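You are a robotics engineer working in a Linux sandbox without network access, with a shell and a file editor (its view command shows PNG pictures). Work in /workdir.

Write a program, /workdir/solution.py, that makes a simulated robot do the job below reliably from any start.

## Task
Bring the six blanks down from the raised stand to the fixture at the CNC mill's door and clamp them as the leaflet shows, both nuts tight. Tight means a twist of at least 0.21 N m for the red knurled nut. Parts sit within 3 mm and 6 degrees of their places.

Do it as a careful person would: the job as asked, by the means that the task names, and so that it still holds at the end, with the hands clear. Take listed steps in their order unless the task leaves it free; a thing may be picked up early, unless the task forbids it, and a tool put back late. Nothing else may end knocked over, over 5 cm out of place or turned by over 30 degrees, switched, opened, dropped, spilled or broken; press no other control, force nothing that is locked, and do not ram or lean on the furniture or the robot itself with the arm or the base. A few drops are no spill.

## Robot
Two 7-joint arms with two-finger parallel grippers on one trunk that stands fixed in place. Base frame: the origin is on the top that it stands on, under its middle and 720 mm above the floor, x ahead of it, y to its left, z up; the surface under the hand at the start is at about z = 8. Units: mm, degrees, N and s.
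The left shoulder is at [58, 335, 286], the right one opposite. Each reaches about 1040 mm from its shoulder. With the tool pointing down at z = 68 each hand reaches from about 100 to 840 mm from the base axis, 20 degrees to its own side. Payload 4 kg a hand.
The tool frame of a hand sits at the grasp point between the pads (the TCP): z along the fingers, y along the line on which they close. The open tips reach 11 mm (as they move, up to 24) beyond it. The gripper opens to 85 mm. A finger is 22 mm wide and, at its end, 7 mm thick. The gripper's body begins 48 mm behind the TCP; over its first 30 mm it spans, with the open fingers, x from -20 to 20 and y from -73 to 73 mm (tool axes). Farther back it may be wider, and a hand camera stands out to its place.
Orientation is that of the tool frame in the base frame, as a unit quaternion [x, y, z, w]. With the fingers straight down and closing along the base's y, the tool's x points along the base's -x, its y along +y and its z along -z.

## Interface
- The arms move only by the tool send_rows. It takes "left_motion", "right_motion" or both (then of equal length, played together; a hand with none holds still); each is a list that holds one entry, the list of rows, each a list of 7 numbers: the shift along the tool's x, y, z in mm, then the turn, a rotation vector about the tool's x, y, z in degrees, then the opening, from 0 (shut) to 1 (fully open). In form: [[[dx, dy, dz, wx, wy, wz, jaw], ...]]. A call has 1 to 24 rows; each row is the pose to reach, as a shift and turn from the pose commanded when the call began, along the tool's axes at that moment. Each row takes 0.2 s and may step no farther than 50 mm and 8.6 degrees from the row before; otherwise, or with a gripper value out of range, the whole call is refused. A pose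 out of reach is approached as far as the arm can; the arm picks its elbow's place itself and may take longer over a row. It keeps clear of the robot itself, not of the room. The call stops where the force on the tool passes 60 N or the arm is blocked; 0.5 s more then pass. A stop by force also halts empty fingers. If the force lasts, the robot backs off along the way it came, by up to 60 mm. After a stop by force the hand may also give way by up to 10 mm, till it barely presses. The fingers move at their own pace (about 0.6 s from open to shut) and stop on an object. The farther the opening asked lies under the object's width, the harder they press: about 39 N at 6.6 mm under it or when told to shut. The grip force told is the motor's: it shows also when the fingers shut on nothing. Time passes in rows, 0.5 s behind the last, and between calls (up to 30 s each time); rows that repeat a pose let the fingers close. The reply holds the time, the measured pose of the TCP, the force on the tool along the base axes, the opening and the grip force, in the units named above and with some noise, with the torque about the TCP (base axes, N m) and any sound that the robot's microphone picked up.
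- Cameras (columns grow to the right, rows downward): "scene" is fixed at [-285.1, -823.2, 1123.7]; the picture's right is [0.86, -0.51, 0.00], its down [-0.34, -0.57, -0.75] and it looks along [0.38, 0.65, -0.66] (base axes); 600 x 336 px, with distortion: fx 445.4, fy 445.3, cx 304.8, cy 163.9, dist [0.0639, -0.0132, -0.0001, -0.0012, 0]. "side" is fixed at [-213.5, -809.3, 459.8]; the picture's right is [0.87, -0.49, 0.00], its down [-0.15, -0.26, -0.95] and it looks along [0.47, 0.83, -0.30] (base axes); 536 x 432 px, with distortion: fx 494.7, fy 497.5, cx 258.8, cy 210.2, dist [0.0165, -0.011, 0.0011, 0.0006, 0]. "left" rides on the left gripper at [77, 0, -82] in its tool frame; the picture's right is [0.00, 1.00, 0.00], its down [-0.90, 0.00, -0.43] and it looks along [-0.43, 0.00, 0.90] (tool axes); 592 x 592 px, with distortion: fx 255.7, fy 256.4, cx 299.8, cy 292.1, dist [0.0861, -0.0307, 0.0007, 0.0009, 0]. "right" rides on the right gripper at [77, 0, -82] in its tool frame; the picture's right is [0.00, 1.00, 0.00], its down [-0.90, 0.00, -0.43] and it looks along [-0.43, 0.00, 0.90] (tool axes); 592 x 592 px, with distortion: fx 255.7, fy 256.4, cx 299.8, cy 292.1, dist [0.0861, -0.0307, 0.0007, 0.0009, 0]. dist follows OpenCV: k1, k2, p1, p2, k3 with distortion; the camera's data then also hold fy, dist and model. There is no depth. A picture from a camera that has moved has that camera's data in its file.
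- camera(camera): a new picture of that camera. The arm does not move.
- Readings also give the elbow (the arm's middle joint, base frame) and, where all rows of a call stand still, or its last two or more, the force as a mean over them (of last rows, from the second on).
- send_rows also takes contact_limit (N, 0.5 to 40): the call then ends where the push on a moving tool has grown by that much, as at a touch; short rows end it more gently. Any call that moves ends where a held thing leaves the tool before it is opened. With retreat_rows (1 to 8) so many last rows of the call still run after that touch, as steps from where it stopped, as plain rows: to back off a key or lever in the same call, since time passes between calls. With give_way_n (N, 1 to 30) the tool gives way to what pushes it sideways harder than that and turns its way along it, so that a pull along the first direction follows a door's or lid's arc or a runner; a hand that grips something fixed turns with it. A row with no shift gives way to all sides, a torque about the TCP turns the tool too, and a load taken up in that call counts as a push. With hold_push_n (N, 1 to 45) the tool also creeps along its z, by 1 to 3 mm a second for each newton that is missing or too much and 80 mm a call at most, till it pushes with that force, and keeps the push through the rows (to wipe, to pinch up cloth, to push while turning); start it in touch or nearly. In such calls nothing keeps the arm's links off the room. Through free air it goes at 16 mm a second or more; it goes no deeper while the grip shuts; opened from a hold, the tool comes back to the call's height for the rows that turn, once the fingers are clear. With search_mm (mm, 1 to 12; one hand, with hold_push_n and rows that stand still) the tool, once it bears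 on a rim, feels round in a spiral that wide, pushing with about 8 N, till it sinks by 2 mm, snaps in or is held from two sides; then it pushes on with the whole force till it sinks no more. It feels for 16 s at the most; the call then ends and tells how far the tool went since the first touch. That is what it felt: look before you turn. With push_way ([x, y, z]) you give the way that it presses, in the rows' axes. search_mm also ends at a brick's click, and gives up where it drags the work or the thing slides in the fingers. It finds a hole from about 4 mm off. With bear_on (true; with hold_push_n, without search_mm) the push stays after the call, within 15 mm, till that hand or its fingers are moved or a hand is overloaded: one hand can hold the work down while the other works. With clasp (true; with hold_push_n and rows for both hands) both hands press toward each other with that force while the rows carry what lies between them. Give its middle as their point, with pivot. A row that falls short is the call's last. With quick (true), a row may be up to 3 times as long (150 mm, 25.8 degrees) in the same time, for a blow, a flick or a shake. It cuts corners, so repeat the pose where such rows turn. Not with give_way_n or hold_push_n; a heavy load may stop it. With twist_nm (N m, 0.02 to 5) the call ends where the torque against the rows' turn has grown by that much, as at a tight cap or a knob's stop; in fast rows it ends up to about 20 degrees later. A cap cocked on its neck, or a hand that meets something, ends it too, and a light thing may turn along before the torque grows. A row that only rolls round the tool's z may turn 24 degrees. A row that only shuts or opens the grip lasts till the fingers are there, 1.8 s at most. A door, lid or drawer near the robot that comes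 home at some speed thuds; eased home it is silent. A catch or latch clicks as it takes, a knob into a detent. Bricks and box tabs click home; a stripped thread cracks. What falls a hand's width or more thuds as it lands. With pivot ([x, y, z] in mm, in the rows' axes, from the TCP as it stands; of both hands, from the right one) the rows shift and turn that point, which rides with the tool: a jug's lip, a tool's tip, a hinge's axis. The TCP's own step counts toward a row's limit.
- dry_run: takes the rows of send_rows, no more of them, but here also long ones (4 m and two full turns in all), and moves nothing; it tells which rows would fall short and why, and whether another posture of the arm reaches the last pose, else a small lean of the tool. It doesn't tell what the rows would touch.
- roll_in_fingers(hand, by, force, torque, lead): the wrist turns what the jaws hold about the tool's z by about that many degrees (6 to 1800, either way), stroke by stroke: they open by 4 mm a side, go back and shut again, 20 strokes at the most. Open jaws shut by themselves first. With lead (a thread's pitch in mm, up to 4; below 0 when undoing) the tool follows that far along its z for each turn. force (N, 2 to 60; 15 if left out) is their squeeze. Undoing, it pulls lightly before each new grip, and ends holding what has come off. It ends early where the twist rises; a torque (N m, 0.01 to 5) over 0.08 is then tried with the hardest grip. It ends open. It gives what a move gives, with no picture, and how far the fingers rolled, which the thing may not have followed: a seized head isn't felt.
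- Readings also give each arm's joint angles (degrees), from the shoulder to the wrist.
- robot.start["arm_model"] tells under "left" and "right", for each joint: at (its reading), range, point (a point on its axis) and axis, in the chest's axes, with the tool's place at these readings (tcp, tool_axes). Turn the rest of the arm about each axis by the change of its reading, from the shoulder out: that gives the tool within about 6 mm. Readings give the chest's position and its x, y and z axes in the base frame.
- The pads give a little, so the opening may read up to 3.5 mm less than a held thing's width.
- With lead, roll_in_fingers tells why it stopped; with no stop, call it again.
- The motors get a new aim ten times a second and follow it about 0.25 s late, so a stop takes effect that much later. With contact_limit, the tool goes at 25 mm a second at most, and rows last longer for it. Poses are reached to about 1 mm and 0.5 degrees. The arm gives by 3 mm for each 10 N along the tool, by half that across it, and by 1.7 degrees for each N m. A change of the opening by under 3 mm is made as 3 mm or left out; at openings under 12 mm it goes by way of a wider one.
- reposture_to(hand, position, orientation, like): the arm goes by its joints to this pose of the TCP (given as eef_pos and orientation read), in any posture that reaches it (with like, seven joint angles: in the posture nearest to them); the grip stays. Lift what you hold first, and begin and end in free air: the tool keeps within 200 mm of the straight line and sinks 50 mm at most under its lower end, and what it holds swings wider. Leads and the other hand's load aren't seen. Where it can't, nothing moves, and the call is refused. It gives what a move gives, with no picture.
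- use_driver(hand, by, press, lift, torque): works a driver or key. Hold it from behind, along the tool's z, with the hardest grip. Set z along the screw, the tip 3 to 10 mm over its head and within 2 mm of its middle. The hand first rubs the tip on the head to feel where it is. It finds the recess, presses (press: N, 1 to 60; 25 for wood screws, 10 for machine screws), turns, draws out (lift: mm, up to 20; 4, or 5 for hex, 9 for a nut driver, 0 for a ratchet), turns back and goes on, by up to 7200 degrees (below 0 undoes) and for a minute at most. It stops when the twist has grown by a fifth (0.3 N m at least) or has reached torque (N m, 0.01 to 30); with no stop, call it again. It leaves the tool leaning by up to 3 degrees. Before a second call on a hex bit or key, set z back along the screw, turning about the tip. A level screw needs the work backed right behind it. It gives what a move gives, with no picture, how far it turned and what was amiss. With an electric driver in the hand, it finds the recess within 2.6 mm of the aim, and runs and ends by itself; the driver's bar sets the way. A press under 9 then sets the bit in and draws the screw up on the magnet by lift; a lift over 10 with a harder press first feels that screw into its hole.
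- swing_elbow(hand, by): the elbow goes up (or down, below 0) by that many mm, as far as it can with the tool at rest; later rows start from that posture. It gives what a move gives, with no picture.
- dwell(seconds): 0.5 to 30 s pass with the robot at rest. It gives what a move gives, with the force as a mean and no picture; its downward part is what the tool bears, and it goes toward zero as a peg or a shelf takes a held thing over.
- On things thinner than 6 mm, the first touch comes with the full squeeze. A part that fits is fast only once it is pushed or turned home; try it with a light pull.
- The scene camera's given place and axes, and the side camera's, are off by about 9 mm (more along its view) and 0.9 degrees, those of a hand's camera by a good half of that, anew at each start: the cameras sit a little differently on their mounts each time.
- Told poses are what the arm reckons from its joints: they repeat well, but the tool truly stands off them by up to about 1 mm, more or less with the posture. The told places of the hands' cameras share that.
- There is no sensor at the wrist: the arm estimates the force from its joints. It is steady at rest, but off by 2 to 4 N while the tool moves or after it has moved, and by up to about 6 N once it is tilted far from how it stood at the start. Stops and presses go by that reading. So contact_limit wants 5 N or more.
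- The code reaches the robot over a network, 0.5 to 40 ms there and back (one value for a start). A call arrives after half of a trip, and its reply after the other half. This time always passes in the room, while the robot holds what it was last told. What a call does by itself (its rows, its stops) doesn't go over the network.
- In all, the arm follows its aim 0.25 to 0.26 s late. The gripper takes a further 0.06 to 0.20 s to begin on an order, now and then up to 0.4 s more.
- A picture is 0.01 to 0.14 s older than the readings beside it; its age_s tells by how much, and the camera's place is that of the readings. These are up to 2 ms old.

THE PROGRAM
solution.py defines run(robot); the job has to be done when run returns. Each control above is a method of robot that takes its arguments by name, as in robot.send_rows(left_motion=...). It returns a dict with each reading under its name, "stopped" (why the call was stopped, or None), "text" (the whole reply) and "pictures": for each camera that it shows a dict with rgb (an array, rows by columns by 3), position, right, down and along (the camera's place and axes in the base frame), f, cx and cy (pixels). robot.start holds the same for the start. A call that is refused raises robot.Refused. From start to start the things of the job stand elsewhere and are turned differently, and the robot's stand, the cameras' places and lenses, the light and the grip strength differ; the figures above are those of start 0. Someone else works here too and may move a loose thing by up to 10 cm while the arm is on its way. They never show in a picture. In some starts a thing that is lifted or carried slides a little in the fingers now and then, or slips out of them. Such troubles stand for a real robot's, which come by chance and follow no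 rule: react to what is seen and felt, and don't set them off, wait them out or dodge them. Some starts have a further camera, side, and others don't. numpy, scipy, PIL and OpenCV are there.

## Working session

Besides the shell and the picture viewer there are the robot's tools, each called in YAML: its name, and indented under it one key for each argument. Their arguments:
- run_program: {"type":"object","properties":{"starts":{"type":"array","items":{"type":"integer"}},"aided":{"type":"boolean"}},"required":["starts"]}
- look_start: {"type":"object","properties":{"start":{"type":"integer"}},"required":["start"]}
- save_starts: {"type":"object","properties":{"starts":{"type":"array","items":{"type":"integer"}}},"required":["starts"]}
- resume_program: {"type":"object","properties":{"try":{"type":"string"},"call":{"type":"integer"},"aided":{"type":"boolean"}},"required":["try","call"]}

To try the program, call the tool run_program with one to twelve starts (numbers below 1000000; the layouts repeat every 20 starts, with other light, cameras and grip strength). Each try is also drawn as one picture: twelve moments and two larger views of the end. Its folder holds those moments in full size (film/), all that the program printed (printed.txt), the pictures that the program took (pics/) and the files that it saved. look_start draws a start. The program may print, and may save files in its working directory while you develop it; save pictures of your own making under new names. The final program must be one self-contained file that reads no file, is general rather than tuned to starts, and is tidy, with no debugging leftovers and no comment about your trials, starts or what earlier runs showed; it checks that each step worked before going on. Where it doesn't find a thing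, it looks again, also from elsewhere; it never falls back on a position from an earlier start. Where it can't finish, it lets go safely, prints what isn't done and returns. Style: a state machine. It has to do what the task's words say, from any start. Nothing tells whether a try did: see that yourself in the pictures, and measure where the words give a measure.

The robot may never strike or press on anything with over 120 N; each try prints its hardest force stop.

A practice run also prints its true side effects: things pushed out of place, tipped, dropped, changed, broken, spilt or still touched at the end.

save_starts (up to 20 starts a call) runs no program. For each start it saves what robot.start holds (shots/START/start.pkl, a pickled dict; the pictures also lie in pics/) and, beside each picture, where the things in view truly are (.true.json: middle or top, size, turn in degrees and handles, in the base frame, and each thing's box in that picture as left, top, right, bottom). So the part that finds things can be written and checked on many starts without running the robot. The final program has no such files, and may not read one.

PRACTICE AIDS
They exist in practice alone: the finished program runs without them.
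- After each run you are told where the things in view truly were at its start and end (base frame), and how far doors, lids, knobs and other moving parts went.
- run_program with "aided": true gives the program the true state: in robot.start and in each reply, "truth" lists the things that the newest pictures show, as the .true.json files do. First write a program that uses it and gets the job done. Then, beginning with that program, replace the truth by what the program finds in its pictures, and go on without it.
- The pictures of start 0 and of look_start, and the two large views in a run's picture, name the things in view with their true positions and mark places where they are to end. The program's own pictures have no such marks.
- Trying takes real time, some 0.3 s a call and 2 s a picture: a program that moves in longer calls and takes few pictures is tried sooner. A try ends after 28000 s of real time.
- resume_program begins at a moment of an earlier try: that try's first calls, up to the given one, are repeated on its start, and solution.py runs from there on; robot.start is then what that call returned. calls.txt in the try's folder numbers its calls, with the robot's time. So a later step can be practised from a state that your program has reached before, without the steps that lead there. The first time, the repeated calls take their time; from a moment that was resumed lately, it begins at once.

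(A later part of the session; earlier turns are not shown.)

```bash
cd /workdir && python3 -c "
import pickle,json,glob
for s in range(20):
    d=pickle.load(open(f'shots/{s}/start.pkl','rb'))
    t=json.load(open(f'shots/{s}/pics/000_left.true.json'))
    print('==',s,list(d['pictures']),d['left_eef_pos'],d['left_orientation'],d['right_eef_pos'],d['right_orientation'],d['chest position'], d['pictures']['scene']['position'], d['pictures']['left']['rgb'].shape, d['pictures']['left']['f'])
    print('   ',d['arm_model']['left']['point'][0],d['arm_model']['right']['point'][0], d['left_joint angles'], d['right_joint angles'])
    print('   ',' | '.join(f\"{x['name'][:5]} {x['centre']} {x.get('size','')} {x.get('yaw','')}\" for x in t['things']))
"
python3 -c "import cv2,scipy,numpy,PIL;print(cv2.__version__,scipy.__version__,numpy.__version__,PIL.__version__)"; python3 -c "import matplotlib"; python3 -c "import torch"; which gcc g++
```

```text
== 0 ['scene', 'right', 'left', 'side'] [334.9, 487.3, 379.9] [0.0, 1.0, 0.0, 0.0] [372.0, 52.7, 424.2] [-0.001, 1.0, 0.0, 0.0] [-0.1, -0.2, 285.8] [-285.1 -823.2 1123.7] (592, 592, 3) 255.7
    [60.0, 330.0, -128.3] [60.0, -330.0, -128.3] [-27.0, 0.4, 3.0, 92.8, 0.0, 86.9, -150.0] [50.9, 26.5, 0.5, 50.4, -0.3, 103.1, 129.6]
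    steel [204.0, 593.0, 111.0] [40.0, 40.0, 46.0] -90.0 | steel [204.0, 457.0, 111.0] [40.0, 40.0, 46.0] -90.0 | steel [276.0, 525.0, 111.0] [40.0, 40.0, 46.0] -90.0 | brass [204.0, 525.0, 111.0] [40.0, 40.0, 46.0] -90.0 | brass [276.0, 593.0, 111.0] [40.0, 40.0, 46.0] -90.0 | brass [276.0, 457.0, 111.0] [40.0, 40.0, 46.0] -90.0 | bell  [152.0, 88.0, 20.0] [43.0, 43.0, 40.0] 106.0 | bell  [287.0, 87.0, 20.0] [43.0, 43.0, 40.0] 70.0 | red k [65.0, 89.0, 10.0] [30.0, 30.0, 20.0] 26.0 | red k [299.0, -152.0, 10.0] [30.0, 30.0, 20.0] 24.0 | bench [408.0, 548.0, 229.0]  
== 1 ['scene', 'right', 'left', 'side'] [63.0, 678.9, 425.6] [0.002, 1.0, 0.002, -0.001] [372.5, 58.8, 424.9] [0.002, 1.0, 0.0, 0.001] [0.1, -0.1, 285.7] [437.1 817.8 999.9] (592, 592, 3) 255.7
    [60.0, 330.0, -128.3] [60.0, -330.0, -128.3] [-77.1, 4.5, 14.0, 80.1, -1.0, 95.3, -88.9] [51.3, 27.2, 0.3, 49.0, -0.1, 103.6, 128.8]
    steel [204.0, 693.0, 111.0] [40.0, 40.0, 46.0] -90.0 | steel [204.0, 557.0, 111.0] [40.0, 40.0, 46.0] -90.0 | steel [276.0, 625.0, 111.0] [40.0, 40.0, 46.0] -90.0 | brass [204.0, 625.0, 111.0] [40.0, 40.0, 46.0] -90.0 | brass [276.0, 693.0, 111.0] [40.0, 40.0, 46.0] -90.0 | brass [276.0, 557.0, 111.0] [40.0, 40.0, 46.0] -90.0 | bell  [306.0, 57.0, 20.0] [43.0, 43.0, 40.0] -70.0 | bell  [194.0, 14.0, 20.0] [43.0, 43.0, 40.0] -162.0 | red k [179.0, 192.0, 10.0] [30.0, 30.0, 20.0] 8.0 | red k [-7.0, 114.0, 10.0] [30.0, 30.0, 20.0] 98.0 | bench [408.0, 648.0, 229.0]   | leafl [478.0, -174.0, 133.0] [420.0, 193.0, 265.0] -98.0
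== 2 ['scene', 'right', 'left', 'side'] [61.9, 676.8, 424.8] [0.0, 1.0, 0.0, 0.0] [375.0, 30.1, 295.1] [0.0, 1.0, 0.0, 0.0] [-0.1, 0.1, 285.9] [-1485.9  -865.2  1326.5] (592, 592, 3) 255.7
    [60.0, 330.0, -128.3] [60.0, -330.0, -128.3] [-84.8, 4.4, 5.7, 80.3, -0.5, 95.3, -89.6] [50.1, 23.9, 2.3, 78.2, -1.0, 77.9, 132.2]
    steel [204.0, 693.0, 111.0] [40.0, 40.0, 46.0] -90.0 | steel [204.0, 557.0, 111.0] [40.0, 40.0, 46.0] -90.0 | steel [276.0, 625.0, 111.0] [40.0, 40.0, 46.0] -90.0 | brass [204.0, 625.0, 111.0] [40.0, 40.0, 46.0] -90.0 | brass [276.0, 693.0, 111.0] [40.0, 40.0, 46.0] -90.0 | brass [276.0, 557.0, 111.0] [40.0, 40.0, 46.0] -90.0 | bell  [244.0, 106.0, 20.0] [43.0, 43.0, 40.0] 168.0 | bell  [383.0, 120.0, 20.0] [43.0, 43.0, 40.0] -70.0 | red k [232.0, 190.0, 10.0] [30.0, 30.0, 20.0] 156.0 | red k [137.0, 45.0, 10.0] [30.0, 30.0, 20.0] -50.0 | leafl [497.0, -180.0, 133.0] [420.0, 193.0, 265.0] -100.0 | bench [409.0, 648.0, 229.0]  
== 3 ['scene', 'right', 'left', 'side'] [62.0, 677.8, 399.0] [-0.001, 1.0, 0.001, 0.0] [375.8, 22.9, 344.5] [-0.001, 1.0, -0.001, 0.0] [0.1, -0.1, 286.0] [ 469.4  734.6 1061.3] (592, 592, 3) 255.7
    [60.0, 330.0, -128.3] [60.0, -330.0, -128.3] [-77.4, 4.2, 13.9, 85.3, -1.0, 90.5, -88.9] [50.9, 22.3, 4.5, 71.6, -1.7, 86.3, 133.5]
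    steel [204.0, 693.0, 111.0] [40.0, 40.0, 46.0] -90.0 | steel [204.0, 557.0, 111.0] [40.0, 40.0, 46.0] -90.0 | steel [276.0, 625.0, 111.0] [40.0, 40.0, 46.0] -90.0 | brass [204.0, 625.0, 111.0] [40.0, 40.0, 46.0] -90.0 | brass [276.0, 693.0, 111.0] [40.0, 40.0, 46.0] -90.0 | brass [276.0, 557.0, 111.0] [40.0, 40.0, 46.0] -90.0 | bell  [262.0, 184.0, 20.0] [43.0, 43.0, 40.0] 23.0 | bell  [151.0, 14.0, 20.0] [43.0, 43.0, 40.0] -157.0 | red k [79.0, 165.0, 10.0] [30.0, 30.0, 20.0] 52.0 | red k [153.0, 104.0, 10.0] [30.0, 30.0, 20.0] -88.0 | leafl [461.0, -185.0, 133.0] [420.0, 193.0, 265.0] -102.0 | bench [409.0, 648.0, 229.0]  
== 4 ['scene', 'right', 'left', 'side'] [363.7, 403.7, 424.9] [0.001, 1.0, 0.0, 0.001] [375.0, 32.1, 424.1] [0.0, 1.0, 0.0, 0.0] [0.0, -0.1, 285.6] [-269.  -770.7 1163.1] (592, 592, 3) 255.7
    [60.0, 330.0, -128.3] [60.0, -330.0, -128.3] [-4.4, -0.4, 9.5, 85.3, 0.0, 95.0, -166.1] [49.7, 24.1, 1.6, 54.1, -0.7, 101.8, 131.7]
    steel [204.0, 593.0, 111.0] [40.0, 40.0, 46.0] -90.0 | steel [204.0, 457.0, 111.0] [40.0, 40.0, 46.0] -90.0 | steel [276.0, 525.0, 111.0] [40.0, 40.0, 46.0] -90.0 | brass [204.0, 525.0, 111.0] [40.0, 40.0, 46.0] -90.0 | brass [276.0, 593.0, 111.0] [40.0, 40.0, 46.0] -90.0 | brass [276.0, 457.0, 111.0] [40.0, 40.0, 46.0] -90.0 | bell  [220.0, 62.0, 20.0] [43.0, 43.0, 40.0] 114.0 | bell  [165.0, -106.0, 20.0] [43.0, 43.0, 40.0] 70.0 | red k [156.0, 39.0, 10.0] [30.0, 30.0, 20.0] 18.0 | red k [167.0, -20.0, 10.0] [30.0, 30.0, 20.0] -109.0 | bench [409.0, 548.0, 229.0]  
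== 5 ['scene', 'right', 'left', 'side'] [168.1, 662.9, 422.1] [0.0, 1.0, 0.0, 0.0] [368.7, 73.0, 424.6] [0.0, 1.0, 0.0, -0.001] [-0.1, 0.0, 285.8] [-100.1   48.6  802.4] (592, 592, 3) 255.7
    [60.0, 330.0, -128.3] [60.0, -330.0, -128.3] [-67.9, 4.9, 4.8, 80.3, -0.4, 94.8, -107.3] [55.4, 28.9, 6.8, 46.4, -3.5, 104.9, 129.7]
    steel [204.0, 643.0, 111.0] [40.0, 40.0, 46.0] -90.0 | steel [204.0, 507.0, 111.0] [40.0, 40.0, 46.0] -90.0 | steel [276.0, 575.0, 111.0] [40.0, 40.0, 46.0] -90.0 | brass [204.0, 575.0, 111.0] [40.0, 40.0, 46.0] -90.0 | brass [276.0, 643.0, 111.0] [40.0, 40.0, 46.0] -90.0 | brass [276.0, 507.0, 111.0] [40.0, 40.0, 46.0] -90.0 | bell  [361.0, 107.0, 20.0] [43.0, 43.0, 40.0] 173.0 | bell  [200.0, -41.0, 20.0] [43.0, 43.0, 40.0] 174.0 | red k [247.0, 79.0, 10.0] [30.0, 30.0, 20.0] 114.0 | red k [140.0, 92.0, 10.0] [30.0, 30.0, 20.0] 52.0 | bench [408.0, 598.0, 229.0]  
== 6 ['scene', 'right', 'left', 'side'] [66.3, 680.3, 424.6] [-0.001, 1.0, 0.0, 0.0] [375.1, 31.4, 294.7] [0.0, 1.0, 0.0, 0.0] [0.1, 0.0, 285.8] [  -59.4 -1003.9  1493.8] (592, 592, 3) 255.7
    [60.0, 330.0, -128.3] [60.0, -330.0, -128.3] [-71.3, 4.8, 20.1, 80.2, -1.6, 95.3, -88.9] [50.5, 24.1, 2.8, 78.0, -1.2, 78.0, 132.2]
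    steel [204.0, 693.0, 111.0] [40.0, 40.0, 46.0] -90.0 | steel [204.0, 557.0, 111.0] [40.0, 40.0, 46.0] -90.0 | steel [276.0, 625.0, 111.0] [40.0, 40.0, 46.0] -90.0 | brass [204.0, 625.0, 111.0] [40.0, 40.0, 46.0] -90.0 | brass [276.0, 693.0, 111.0] [40.0, 40.0, 46.0] -90.0 | brass [276.0, 557.0, 111.0] [40.0, 40.0, 46.0] -90.0 | bell  [378.0, 181.0, 20.0] [43.0, 43.0, 40.0] -88.0 | bell  [227.0, 93.0, 20.0] [43.0, 43.0, 40.0] 44.0 | red k [16.0, 236.0, 10.0] [30.0, 30.0, 20.0] 8.0 | red k [82.0, 147.0, 10.0] [30.0, 30.0, 20.0] 171.0 | leafl [483.0, -185.0, 133.0] [420.0, 193.0, 265.0] -103.0 | bench [408.0, 648.0, 229.0]  
== 7 ['scene', 'right', 'left', 'side'] [344.2, 421.1, 424.8] [0.0, 1.0, 0.001, 0.001] [373.0, 47.4, 424.7] [0.0, 1.0, 0.0, 0.0] [0.0, 0.0, 285.8] [ -13.8  771.5 1029.7] (592, 592, 3) 255.7
    [60.0, 330.0, -128.3] [60.0, -330.0, -128.3] [-20.5, -2.0, -2.3, 86.9, -0.1, 95.0, -161.8] [50.8, 25.9, 1.2, 51.3, -0.5, 102.8, 130.2]
    steel [204.0, 643.0, 111.0] [40.0, 40.0, 46.0] -90.0 | steel [204.0, 507.0, 111.0] [40.0, 40.0, 46.0] -90.0 | steel [276.0, 575.0, 111.0] [40.0, 40.0, 46.0] -90.0 | brass [204.0, 575.0, 111.0] [40.0, 40.0, 46.0] -90.0 | brass [276.0, 643.0, 111.0] [40.0, 40.0, 46.0] -90.0 | brass [276.0, 507.0, 111.0] [40.0, 40.0, 46.0] -90.0 | bell  [364.0, 93.0, 20.0] [43.0, 43.0, 40.0] -86.0 | bell  [266.0, 11.0, 20.0] [43.0, 43.0, 40.0] 17.0 | red k [205.0, 143.0, 10.0] [30.0, 30.0, 20.0] 46.0 | red k [92.0, 92.0, 10.0] [30.0, 30.0, 20.0] -177.0 | bench [409.0, 598.0, 229.0]  
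== 8 ['scene', 'right', 'left', 'side'] [343.8, 420.4, 365.1] [0.001, 1.0, -0.001, 0.0] [374.6, 31.6, 320.6] [0.0, 1.0, 0.0, 0.0] [-0.1, -0.1, 285.8] [  14.9 1095.9 1275.5] (592, 592, 3) 255.7
    [60.0, 330.0, -128.3] [60.0, -330.0, -128.3] [-20.6, -1.9, -2.5, 97.7, -0.2, 84.3, -161.7] [48.3, 23.5, -0.8, 74.1, 0.3, 82.4, 130.9]
    steel [204.0, 693.0, 111.0] [40.0, 40.0, 46.0] -90.0 | steel [204.0, 557.0, 111.0] [40.0, 40.0, 46.0] -90.0 | steel [276.0, 625.0, 111.0] [40.0, 40.0, 46.0] -90.0 | brass [204.0, 625.0, 111.0] [40.0, 40.0, 46.0] -90.0 | brass [276.0, 693.0, 111.0] [40.0, 40.0, 46.0] -90.0 | brass [276.0, 557.0, 111.0] [40.0, 40.0, 46.0] -90.0 | bell  [379.0, 162.0, 20.0] [43.0, 43.0, 40.0] -30.0 | bell  [282.0, 66.0, 20.0] [43.0, 43.0, 40.0] -50.0 | red k [271.0, 173.0, 10.0] [30.0, 30.0, 20.0] -48.0 | red k [185.0, 115.0, 10.0] [30.0, 30.0, 20.0] 135.0 | bench [409.0, 648.0, 229.0]   | leafl [468.0, -189.0, 133.0] [420.0, 193.0, 265.0] -102.0
== 9 ['scene', 'right', 'left', 'side'] [65.6, 680.2, 367.7] [0.0, 1.0, 0.001, 0.0] [373.3, 50.5, 425.1] [0.0, 1.0, 0.003, 0.0] [0.0, -0.1, 285.6] [  -5.9 -470.1  974.8] (592, 592, 3) 255.7
    [60.0, 330.0, -128.3] [60.0, -330.0, -128.3] [-69.8, 4.7, 21.6, 90.7, -1.7, 84.9, -88.5] [50.8, 26.2, 1.1, 50.7, -0.7, 102.9, 130.1]
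    steel [204.0, 693.0, 111.0] [40.0, 40.0, 46.0] -90.0 | steel [204.0, 557.0, 111.0] [40.0, 40.0, 46.0] -90.0 | steel [276.0, 625.0, 111.0] [40.0, 40.0, 46.0] -90.0 | brass [204.0, 625.0, 111.0] [40.0, 40.0, 46.0] -90.0 | brass [276.0, 693.0, 111.0] [40.0, 40.0, 46.0] -90.0 | brass [276.0, 557.0, 111.0] [40.0, 40.0, 46.0] -90.0 | bell  [169.0, 29.0, 20.0] [43.0, 43.0, 40.0] -5.0 | bell  [379.0, 8.0, 20.0] [43.0, 43.0, 40.0] 58.0 | red k [164.0, 161.0, 10.0] [30.0, 30.0, 20.0] -139.0 | red k [24.0, 83.0, 10.0] [30.0, 30.0, 20.0] -100.0 | bench [409.0, 648.0, 229.0]  
== 10 ['scene', 'right', 'left', 'side'] [62.1, 676.7, 424.5] [0.0, 1.0, 0.0, 0.0] [375.4, 26.4, 346.9] [0.0, 1.0, 0.0, 0.0] [0.0, -0.1, 285.9] [-102.6 -441.2  964.4] (592, 592, 3) 255.7
    [60.0, 330.0, -128.3] [60.0, -330.0, -128.3] [-86.8, 4.5, 3.5, 80.3, -0.3, 95.2, -89.8] [47.9, 22.7, -0.8, 70.5, 0.3, 86.8, 131.4]
    steel [204.0, 693.0, 111.0] [40.0, 40.0, 46.0] -90.0 | steel [204.0, 557.0, 111.0] [40.0, 40.0, 46.0] -90.0 | steel [276.0, 625.0, 111.0] [40.0, 40.0, 46.0] -90.0 | brass [204.0, 625.0, 111.0] [40.0, 40.0, 46.0] -90.0 | brass [276.0, 693.0, 111.0] [40.0, 40.0, 46.0] -90.0 | brass [276.0, 557.0, 111.0] [40.0, 40.0, 46.0] -90.0 | bell  [180.0, 173.0, 20.0] [43.0, 43.0, 40.0] -75.0 | bell  [274.0, 140.0, 20.0] [43.0, 43.0, 40.0] 34.0 | red k [14.0, 256.0, 10.0] [30.0, 30.0, 20.0] -84.0 | red k [68.0, 228.0, 10.0] [30.0, 30.0, 20.0] 108.0 | leafl [552.0, -169.0, 133.0] [420.0, 193.0, 265.0] -96.0 | bench [409.0, 648.0, 229.0]  
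== 11 ['scene', 'right', 'left', 'side'] [313.5, 444.1, 424.8] [0.0, 1.0, 0.0, 0.0] [373.4, 48.3, 425.3] [0.0, 1.0, 0.001, 0.001] [-0.1, 0.0, 285.9] [502.  925.8 753.2] (592, 592, 3) 255.7
    [60.0, 330.0, -128.3] [60.0, -330.0, -128.3] [-52.3, -4.6, -24.6, 88.8, -1.9, 95.4, -152.4] [49.7, 26.0, -1.0, 51.0, 0.5, 102.9, 129.5]
    steel [204.0, 593.0, 111.0] [40.0, 40.0, 46.0] -90.0 | steel [204.0, 457.0, 111.0] [40.0, 40.0, 46.0] -90.0 | steel [276.0, 525.0, 111.0] [40.0, 40.0, 46.0] -90.0 | brass [204.0, 525.0, 111.0] [40.0, 40.0, 46.0] -90.0 | brass [276.0, 593.0, 111.0] [40.0, 40.0, 46.0] -90.0 | brass [276.0, 457.0, 111.0] [40.0, 40.0, 46.0] -90.0 | bell  [184.0, 32.0, 20.0] [43.0, 43.0, 40.0] -137.0 | bell  [156.0, -83.0, 20.0] [43.0, 43.0, 40.0] 177.0 | red k [25.0, 163.0, 10.0] [30.0, 30.0, 20.0] 94.0 | red k [214.0, -115.0, 10.0] [30.0, 30.0, 20.0] -5.0 | bench [408.0, 548.0, 229.0]  
== 12 ['scene', 'right', 'left', 'side'] [295.2, 456.2, 424.4] [-0.003, 1.0, 0.0, 0.0] [374.4, 37.7, 424.5] [-0.001, 1.0, 0.0, 0.0] [-0.0, -0.2, 286.0] [-104.8 -675.2  833.1] (592, 592, 3) 255.7
    [60.0, 330.0, -128.3] [60.0, -330.0, -128.3] [-64.2, -6.5, -30.1, 90.0, -3.3, 95.7, -146.3] [49.4, 24.8, 0.1, 53.0, 0.0, 102.2, 130.7]
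    steel [204.0, 593.0, 111.0] [40.0, 40.0, 46.0] -90.0 | steel [204.0, 457.0, 111.0] [40.0, 40.0, 46.0] -90.0 | steel [276.0, 525.0, 111.0] [40.0, 40.0, 46.0] -90.0 | brass [204.0, 525.0, 111.0] [40.0, 40.0, 46.0] -90.0 | brass [276.0, 593.0, 111.0] [40.0, 40.0, 46.0] -90.0 | brass [276.0, 457.0, 111.0] [40.0, 40.0, 46.0] -90.0 | bell  [131.0, 85.0, 20.0] [43.0, 43.0, 40.0] 87.0 | bell  [287.0, -134.0, 20.0] [43.0, 43.0, 40.0] -155.0 | red k [190.0, 27.0, 10.0] [30.0, 30.0, 20.0] 77.0 | red k [189.0, -45.0, 10.0] [30.0, 30.0, 20.0] 9.0 | bench [408.0, 548.0, 229.0]  
== 13 ['scene', 'right', 'left', 'side'] [65.0, 680.0, 370.4] [-0.001, 1.0, 0.0, 0.0] [368.6, 72.9, 424.5] [-0.001, 1.0, 0.001, -0.001] [-0.0, 0.0, 285.9] [ 535.5  984.  1326.7] (592, 592, 3) 255.7
    [60.0, 330.0, -128.3] [60.0, -330.0, -128.3] [-71.7, 4.7, 19.6, 90.1, -1.6, 85.5, -88.7] [55.5, 28.8, 7.2, 46.6, -3.7, 104.8, 129.9]
    steel [204.0, 693.0, 111.0] [40.0, 40.0, 46.0] -90.0 | steel [204.0, 557.0, 111.0] [40.0, 40.0, 46.0] -90.0 | steel [276.0, 625.0, 111.0] [40.0, 40.0, 46.0] -90.0 | brass [204.0, 625.0, 111.0] [40.0, 40.0, 46.0] -90.0 | brass [276.0, 693.0, 111.0] [40.0, 40.0, 46.0] -90.0 | brass [276.0, 557.0, 111.0] [40.0, 40.0, 46.0] -90.0 | bell  [331.0, 143.0, 20.0] [43.0, 43.0, 40.0] -179.0 | bell  [163.0, 17.0, 20.0] [43.0, 43.0, 40.0] 106.0 | red k [216.0, 162.0, 10.0] [30.0, 30.0, 20.0] 6.0 | red k [71.0, 193.0, 10.0] [30.0, 30.0, 20.0] -172.0 | bench [408.0, 648.0, 229.0]   | leafl [520.0, -177.0, 133.0] [420.0, 193.0, 265.0] -101.0
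== 14 ['scene', 'right', 'left', 'side'] [67.3, 680.0, 424.5] [0.0, 1.0, -0.001, 0.0] [373.7, 41.7, 425.2] [0.0, 1.0, 0.002, 0.001] [-0.0, -0.1, 285.8] [ 376.7 -908.4 1015.8] (592, 592, 3) 255.7
    [60.0, 330.0, -128.3] [60.0, -330.0, -128.3] [-70.3, 4.8, 21.2, 80.2, -1.7, 95.4, -88.8] [49.9, 25.1, 0.4, 52.4, -0.2, 102.3, 130.5]
    steel [204.0, 693.0, 111.0] [40.0, 40.0, 46.0] -90.0 | steel [204.0, 557.0, 111.0] [40.0, 40.0, 46.0] -90.0 | steel [276.0, 625.0, 111.0] [40.0, 40.0, 46.0] -90.0 | brass [204.0, 625.0, 111.0] [40.0, 40.0, 46.0] -90.0 | brass [276.0, 693.0, 111.0] [40.0, 40.0, 46.0] -90.0 | brass [276.0, 557.0, 111.0] [40.0, 40.0, 46.0] -90.0 | bell  [253.0, 166.0, 20.0] [43.0, 43.0, 40.0] -11.0 | bell  [319.0, 53.0, 20.0] [43.0, 43.0, 40.0] 92.0 | red k [171.0, 195.0, 10.0] [30.0, 30.0, 20.0] 173.0 | red k [340.0, 194.0, 10.0] [30.0, 30.0, 20.0] 36.0 | bench [409.0, 648.0, 229.0]   | leafl [532.0, -182.0, 133.0] [420.0, 193.0, 265.0] -103.0
== 15 ['scene', 'right', 'left', 'side'] [64.1, 680.0, 382.7] [-0.002, 1.0, 0.001, 0.0] [373.6, 40.3, 424.8] [-0.001, 1.0, 0.001, 0.0] [0.2, 0.1, 285.8] [-164.9 -372.   999.1] (592, 592, 3) 255.7
    [60.0, 330.0, -128.3] [60.0, -330.0, -128.3] [-85.1, 4.7, 5.0, 87.7, -0.4, 87.5, -90.1] [50.2, 25.0, 1.2, 52.7, -0.5, 102.3, 130.9]
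    steel [204.0, 693.0, 111.0] [40.0, 40.0, 46.0] -90.0 | steel [204.0, 557.0, 111.0] [40.0, 40.0, 46.0] -90.0 | steel [276.0, 625.0, 111.0] [40.0, 40.0, 46.0] -90.0 | brass [204.0, 625.0, 111.0] [40.0, 40.0, 46.0] -90.0 | brass [276.0, 693.0, 111.0] [40.0, 40.0, 46.0] -90.0 | brass [276.0, 557.0, 111.0] [40.0, 40.0, 46.0] -90.0 | bell  [379.0, 188.0, 20.0] [43.0, 43.0, 40.0] -120.0 | bell  [147.0, 129.0, 20.0] [43.0, 43.0, 40.0] 68.0 | red k [135.0, 193.0, 10.0] [30.0, 30.0, 20.0] 112.0 | red k [131.0, 21.0, 10.0] [30.0, 30.0, 20.0] -20.0 | bench [409.0, 648.0, 229.0]   | leafl [507.0, -161.0, 133.0] [420.0, 193.0, 265.0] -89.0
== 16 ['scene', 'right', 'left', 'side'] [343.9, 420.6, 386.4] [0.0, 1.0, 0.0, 0.0] [376.2, 11.9, 315.5] [0.0, 1.0, 0.001, 0.001] [-0.1, 0.0, 285.7] [ 331.4 -897.7 1033.9] (592, 592, 3) 255.7
    [60.0, 330.0, -128.3] [60.0, -330.0, -128.3] [-19.4, -2.1, -1.4, 94.1, -0.1, 88.1, -162.0] [47.8, 21.6, 1.1, 77.9, -0.4, 80.4, 133.3]
    steel [204.0, 693.0, 111.0] [40.0, 40.0, 46.0] -90.0 | steel [204.0, 557.0, 111.0] [40.0, 40.0, 46.0] -90.0 | steel [276.0, 625.0, 111.0] [40.0, 40.0, 46.0] -90.0 | brass [204.0, 625.0, 111.0] [40.0, 40.0, 46.0] -90.0 | brass [276.0, 693.0, 111.0] [40.0, 40.0, 46.0] -90.0 | brass [276.0, 557.0, 111.0] [40.0, 40.0, 46.0] -90.0 | bell  [242.0, 162.0, 20.0] [43.0, 43.0, 40.0] -55.0 | bell  [317.0, 83.0, 20.0] [43.0, 43.0, 40.0] -135.0 | red k [167.0, 166.0, 10.0] [30.0, 30.0, 20.0] -153.0 | red k [232.0, -25.0, 10.0] [30.0, 30.0, 20.0] 71.0 | bench [408.0, 648.0, 229.0]   | leafl [509.0, -185.0, 133.0] [420.0, 193.0, 265.0] -103.0
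== 17 ['scene', 'right', 'left', 'side'] [163.8, 659.5, 416.7] [0.0, 1.0, 0.0, 0.0] [376.4, 1.0, 294.9] [-0.001, 1.0, 0.0, 0.0] [-0.1, -0.0, 285.7] [ -80.2 -389.3 1005.5] (592, 592, 3) 255.7
    [60.0, 330.0, -128.3] [60.0, -330.0, -128.3] [-73.1, 4.3, -0.4, 81.8, 0.0, 93.8, -107.3] [45.3, 21.2, -1.2, 82.4, 0.5, 76.4, 133.5]
    steel [204.0, 693.0, 111.0] [40.0, 40.0, 46.0] -90.0 | steel [204.0, 557.0, 111.0] [40.0, 40.0, 46.0] -90.0 | steel [276.0, 625.0, 111.0] [40.0, 40.0, 46.0] -90.0 | brass [204.0, 625.0, 111.0] [40.0, 40.0, 46.0] -90.0 | brass [276.0, 693.0, 111.0] [40.0, 40.0, 46.0] -90.0 | brass [276.0, 557.0, 111.0] [40.0, 40.0, 46.0] -90.0 | bell  [287.0, 167.0, 20.0] [43.0, 43.0, 40.0] 126.0 | bell  [255.0, 39.0, 20.0] [43.0, 43.0, 40.0] -137.0 | red k [3.0, 124.0, 10.0] [30.0, 30.0, 20.0] 98.0 | red k [221.0, 194.0, 10.0] [30.0, 30.0, 20.0] -111.0 | leafl [498.0, -169.0, 133.0] [420.0, 193.0, 265.0] -97.0 | bench [408.0, 648.0, 229.0]  
== 18 ['scene', 'right', 'left', 'side'] [66.3, 680.2, 425.1] [0.001, 1.0, 0.001, 0.0] [376.4, 16.0, 362.3] [0.001, 1.0, 0.0, 0.0] [-0.0, 0.0, 286.0] [ 235.8 -664.4  748. ] (592, 592, 3) 255.7
    [60.0, 330.0, -128.3] [60.0, -330.0, -128.3] [-71.1, 4.7, 20.4, 80.1, -1.7, 95.4, -88.7] [48.3, 21.5, 1.4, 69.5, -0.5, 89.0, 133.0]
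    steel [204.0, 693.0, 111.0] [40.0, 40.0, 46.0] -90.0 | steel [204.0, 557.0, 111.0] [40.0, 40.0, 46.0] -90.0 | steel [276.0, 625.0, 111.0] [40.0, 40.0, 46.0] -90.0 | brass [204.0, 625.0, 111.0] [40.0, 40.0, 46.0] -90.0 | brass [276.0, 693.0, 111.0] [40.0, 40.0, 46.0] -90.0 | brass [276.0, 557.0, 111.0] [40.0, 40.0, 46.0] -90.0 | bell  [308.0, 186.0, 20.0] [43.0, 43.0, 40.0] -56.0 | bell  [343.0, 87.0, 20.0] [43.0, 43.0, 40.0] 147.0 | red k [161.0, 176.0, 10.0] [30.0, 30.0, 20.0] -49.0 | red k [259.0, 12.0, 10.0] [30.0, 30.0, 20.0] -113.0 | leafl [465.0, -182.0, 133.0] [420.0, 193.0, 265.0] -100.0 | bench [408.0, 648.0, 229.0]  
== 19 ['scene', 'right', 'left', 'side'] [317.5, 440.9, 424.8] [0.0, 1.0, 0.0, 0.0] [376.1, 12.7, 424.8] [0.0, 1.0, 0.0, 0.0] [0.1, -0.1, 285.8] [-165.3 1341.   869.7] (592, 592, 3) 255.7
    [60.0, 330.0, -128.3] [60.0, -330.0, -128.3] [-63.6, -4.5, -35.5, 88.3, -2.6, 95.4, -152.1] [50.1, 21.8, 5.2, 57.5, -2.0, 100.7, 134.3]
    steel [204.0, 643.0, 111.0] [40.0, 40.0, 46.0] -90.0 | steel [204.0, 507.0, 111.0] [40.0, 40.0, 46.0] -90.0 | steel [276.0, 575.0, 111.0] [40.0, 40.0, 46.0] -90.0 | brass [204.0, 575.0, 111.0] [40.0, 40.0, 46.0] -90.0 | brass [276.0, 643.0, 111.0] [40.0, 40.0, 46.0] -90.0 | brass [276.0, 507.0, 111.0] [40.0, 40.0, 46.0] -90.0 | bell  [297.0, 80.0, 20.0] [43.0, 43.0, 40.0] 62.0 | bell  [235.0, -69.0, 20.0] [43.0, 43.0, 40.0] -143.0 | red k [33.0, 147.0, 10.0] [30.0, 30.0, 20.0] -24.0 | red k [211.0, 62.0, 10.0] [30.0, 30.0, 20.0] 65.0 | bench [409.0, 598.0, 229.0]   | leafl [463.0, -226.0, 133.0] [420.0, 193.0, 265.0] -103.0
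4.12.0 1.16.1 2.3.5 12.3.0Traceback (most recent call last):
  File "<string>", line 1, in <module>
    import matplotlib
ModuleNotFoundError: No module named 'matplotlib'
Traceback (most recent call last):
  File "<string>", line 1, in <module>
    import torch
ModuleNotFoundError: No module named 'torch'
which: no gcc in (/usr/local/sbin:/usr/local/bin:/usr/sbin:/usr/bin:/sbin:/bin)
which: no g++ in (/usr/local/sbin:/usr/local/bin:/usr/sbin:/usr/bin:/sbin:/bin)
```

```bash
cd /workdir && mkdir -p v && python3 -c "
import pickle,cv2,numpy as np
for cam,n,sc in (('scene',3,1),('side',3,1),('left',3,1),('right',3,1)):
  ims=[]
  for s in range(20):
    d=pickle.load(open(f'shots/{s}/start.pkl','rb'))
    p=d['pictures'][cam]
    im=p['rgb'][:,:,::-1].copy()
    if cam in('scene','side'): print(s,cam,im.shape,p['f'],p['position'],p['model'])
    else: print(s,cam,p['f'],p['fy'],p['cx'],p['cy'],p['dist'])
    c=np.zeros((600 if cam in ('left','right') else 450,640,3),np.uint8); h,w=im.shape[:2]; c[:h,:w]=im[:c.shape[0],:640]
    cv2.putText(c,str(s),(5,25),0,1,(0,0,255),2)
    ims.append(c)
  ims+= [ims[0]*0]*4
  for k in range(4):
    cv2.imwrite(f'v/{cam}{k}.png',np.vstack([np.hstack(ims[k*6+r*3:k*6+r*3+3]) for r in range(2)]))
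"
```

```text
0 scene (336, 600, 3) 445.4 [-285.1 -823.2 1123.7] radial
1 scene (336, 600, 3) 413.6 [437.1 817.8 999.9] radial
2 scene (336, 600, 3) 452.4 [-1485.9  -865.2  1326.5] radial
3 scene (336, 600, 3) 452.4 [ 469.4  734.6 1061.3] radial
4 scene (336, 600, 3) 434.7 [-269.  -770.7 1163.1] radial
5 scene (336, 600, 3) 250.3 [-100.1   48.6  802.4] radial
6 scene (336, 600, 3) 452.4 [  -59.4 -1003.9  1493.8] radial
7 scene (336, 600, 3) 326.2 [ -13.8  771.5 1029.7] radial
8 scene (336, 600, 3) 452.4 [  14.9 1095.9 1275.5] radial
9 scene (336, 600, 3) 308.6 [  -5.9 -470.1  974.8] radial
10 scene (336, 600, 3) 344.0 [-102.6 -441.2  964.4] radial
11 scene (336, 600, 3) 438.1 [502.  925.8 753.2] radial
12 scene (336, 600, 3) 349.1 [-104.8 -675.2  833.1] radial
13 scene (336, 600, 3) 452.4 [ 535.5  984.  1326.7] radial
14 scene (336, 600, 3) 440.8 [ 376.7 -908.4 1015.8] radial
15 scene (336, 600, 3) 359.0 [-164.9 -372.   999.1] radial
16 scene (336, 600, 3) 379.5 [ 331.4 -897.7 1033.9] radial
17 scene (336, 600, 3) 316.6 [ -80.2 -389.3 1005.5] radial
18 scene (336, 600, 3) 283.6 [ 235.8 -664.4  748. ] radial
19 scene (336, 600, 3) 452.4 [-165.3 1341.   869.7] radial
0 side (432, 536, 3) 494.7 [-213.5 -809.3  459.8] radial
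1 side (432, 536, 3) 591.4 [-117.4 1172.7  388.9] radial
2 side (432, 536, 3) 435.6 [ 270.9 -759.1  548.1] radial
3 side (432, 536, 3) 591.4 [ -352.2 -1033.7   449.5] radial
4 side (432, 536, 3) 476.9 [ 395.6 -854.1  417. ] radial
5 side (432, 536, 3) 477.5 [ 498.8 -808.4  430.5] radial
6 side (432, 536, 3) 591.4 [ -60.9 1561.2  457.1] radial
7 side (432, 536, 3) 468.7 [ 482.8 -796.1  434.8] radial
8 side (432, 536, 3) 587.3 [  58.8 1196.2  523.1] radial
9 side (432, 536, 3) 591.4 [-1237.1  -737.5   681.1] radial
10 side (432, 536, 3) 382.2 [-177.4  244.2 1180.6] radial
11 side (432, 536, 3) 591.4 [ -425.1 -1090.5   436.9] radial
12 side (432, 536, 3) 590.9 [  403.3 -1162.5   721.7] radial
13 side (432, 536, 3) 591.4 [-116.8 1174.4  452.1] radial
14 side (432, 536, 3) 545.4 [-343.9  318.9 1493.6] radial
15 side (432, 536, 3) 436.2 [ 495.7 -737.4  490.7] radial
16 side (432, 536, 3) 587.6 [ -59.3 1146.4  615.2] radial
17 side (432, 536, 3) 591.4 [ -59.7 1176.6  434.4] radial
18 side (432, 536, 3) 591.4 [-500.6 1803.7  629. ] radial
19 side (432, 536, 3) 496.3 [ 367.8 -817.8  389.4] radial
0 left 255.7 256.4 299.8 292.1 [ 0.0861 -0.0307  0.0007  0.0009  0.    ]
1 left 255.7 256.4 299.8 292.1 [ 0.0861 -0.0307  0.0007  0.0009  0.    ]
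2 left 255.7 256.4 299.8 292.1 [ 0.0861 -0.0307  0.0007  0.0009  0.    ]
3 left 255.7 256.4 299.8 292.1 [ 0.0861 -0.0307  0.0007  0.0009  0.    ]
4 left 255.7 256.4 299.8 292.1 [ 0.0861 -0.0307  0.0007  0.0009  0.    ]
5 left 255.7 256.4 299.8 292.1 [ 0.0861 -0.0307  0.0007  0.0009  0.    ]
6 left 255.7 256.4 299.8 292.1 [ 0.0861 -0.0307  0.0007  0.0009  0.    ]
7 left 255.7 256.4 299.8 292.1 [ 0.0861 -0.0307  0.0007  0.0009  0.    ]
8 left 255.7 256.4 299.8 292.1 [ 0.0861 -0.0307  0.0007  0.0009  0.    ]
9 left 255.7 256.4 299.8 292.1 [ 0.0861 -0.0307  0.0007  0.0009  0.    ]
10 left 255.7 256.4 299.8 292.1 [ 0.0861 -0.0307  0.0007  0.0009  0.    ]
11 left 255.7 256.4 299.8 292.1 [ 0.0861 -0.0307  0.0007  0.0009  0.    ]
12 left 255.7 256.4 299.8 292.1 [ 0.0861 -0.0307  0.0007  0.0009  0.    ]
13 left 255.7 256.4 299.8 292.1 [ 0.0861 -0.0307  0.0007  0.0009  0.    ]
14 left 255.7 256.4 299.8 292.1 [ 0.0861 -0.0307  0.0007  0.0009  0.    ]
15 left 255.7 256.4 299.8 292.1 [ 0.0861 -0.0307  0.0007  0.0009  0.    ]
16 left 255.7 256.4 299.8 292.1 [ 0.0861 -0.0307  0.0007  0.0009  0.    ]
17 left 255.7 256.4 299.8 292.1 [ 0.0861 -0.0307  0.0007  0.0009  0.    ]
18 left 255.7 256.4 299.8 292.1 [ 0.0861 -0.0307  0.0007  0.0009  0.    ]
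19 left 255.7 256.4 299.8 292.1 [ 0.0861 -0.0307  0.0007  0.0009  0.    ]
0 right 255.7 256.4 299.8 292.1 [ 0.0861 -0.0307  0.0007  0.0009  0.    ]
1 right 255.7 256.4 299.8 292.1 [ 0.0861 -0.0307  0.0007  0.0009  0.    ]
2 right 255.7 256.4 299.8 292.1 [ 0.0861 -0.0307  0.0007  0.0009  0.    ]
3 right 255.7 256.4 299.8 292.1 [ 0.0861 -0.0307  0.0007  0.0009  0.    ]
4 right 255.7 256.4 299.8 292.1 [ 0.0861 -0.0307  0.0007  0.0009  0.    ]
5 right 255.7 256.4 299.8 292.1 [ 0.0861 -0.0307  0.0007  0.0009  0.    ]
6 right 255.7 256.4 299.8 292.1 [ 0.0861 -0.0307  0.0007  0.0009  0.    ]
7 right 255.7 256.4 299.8 292.1 [ 0.0861 -0.0307  0.0007  0.0009  0.    ]
8 right 255.7 256.4 299.8 292.1 [ 0.0861 -0.0307  0.0007  0.0009  0.    ]
9 right 255.7 256.4 299.8 292.1 [ 0.0861 -0.0307  0.0007  0.0009  0.    ]
10 right 255.7 256.4 299.8 292.1 [ 0.0861 -0.0307  0.0007  0.0009  0.    ]
11 right 255.7 256.4 299.8 292.1 [ 0.0861 -0.0307  0.0007  0.0009  0.    ]
12 right 255.7 256.4 299.8 292.1 [ 0.0861 -0.0307  0.0007  0.0009  0.    ]
13 right 255.7 256.4 299.8 292.1 [ 0.0861 -0.0307  0.0007  0.0009  0.    ]
14 right 255.7 256.4 299.8 292.1 [ 0.0861 -0.0307  0.0007  0.0009  0.    ]
15 right 255.7 256.4 299.8 292.1 [ 0.0861 -0.0307  0.0007  0.0009  0.    ]
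16 right 255.7 256.4 299.8 292.1 [ 0.0861 -0.0307  0.0007  0.0009  0.    ]
17 right 255.7 256.4 299.8 292.1 [ 0.0861 -0.0307  0.0007  0.0009  0.    ]
18 right 255.7 256.4 299.8 292.1 [ 0.0861 -0.0307  0.0007  0.0009  0.    ]
19 right 255.7 256.4 299.8 292.1 [ 0.0861 -0.0307  0.0007  0.0009  0.    ]
```

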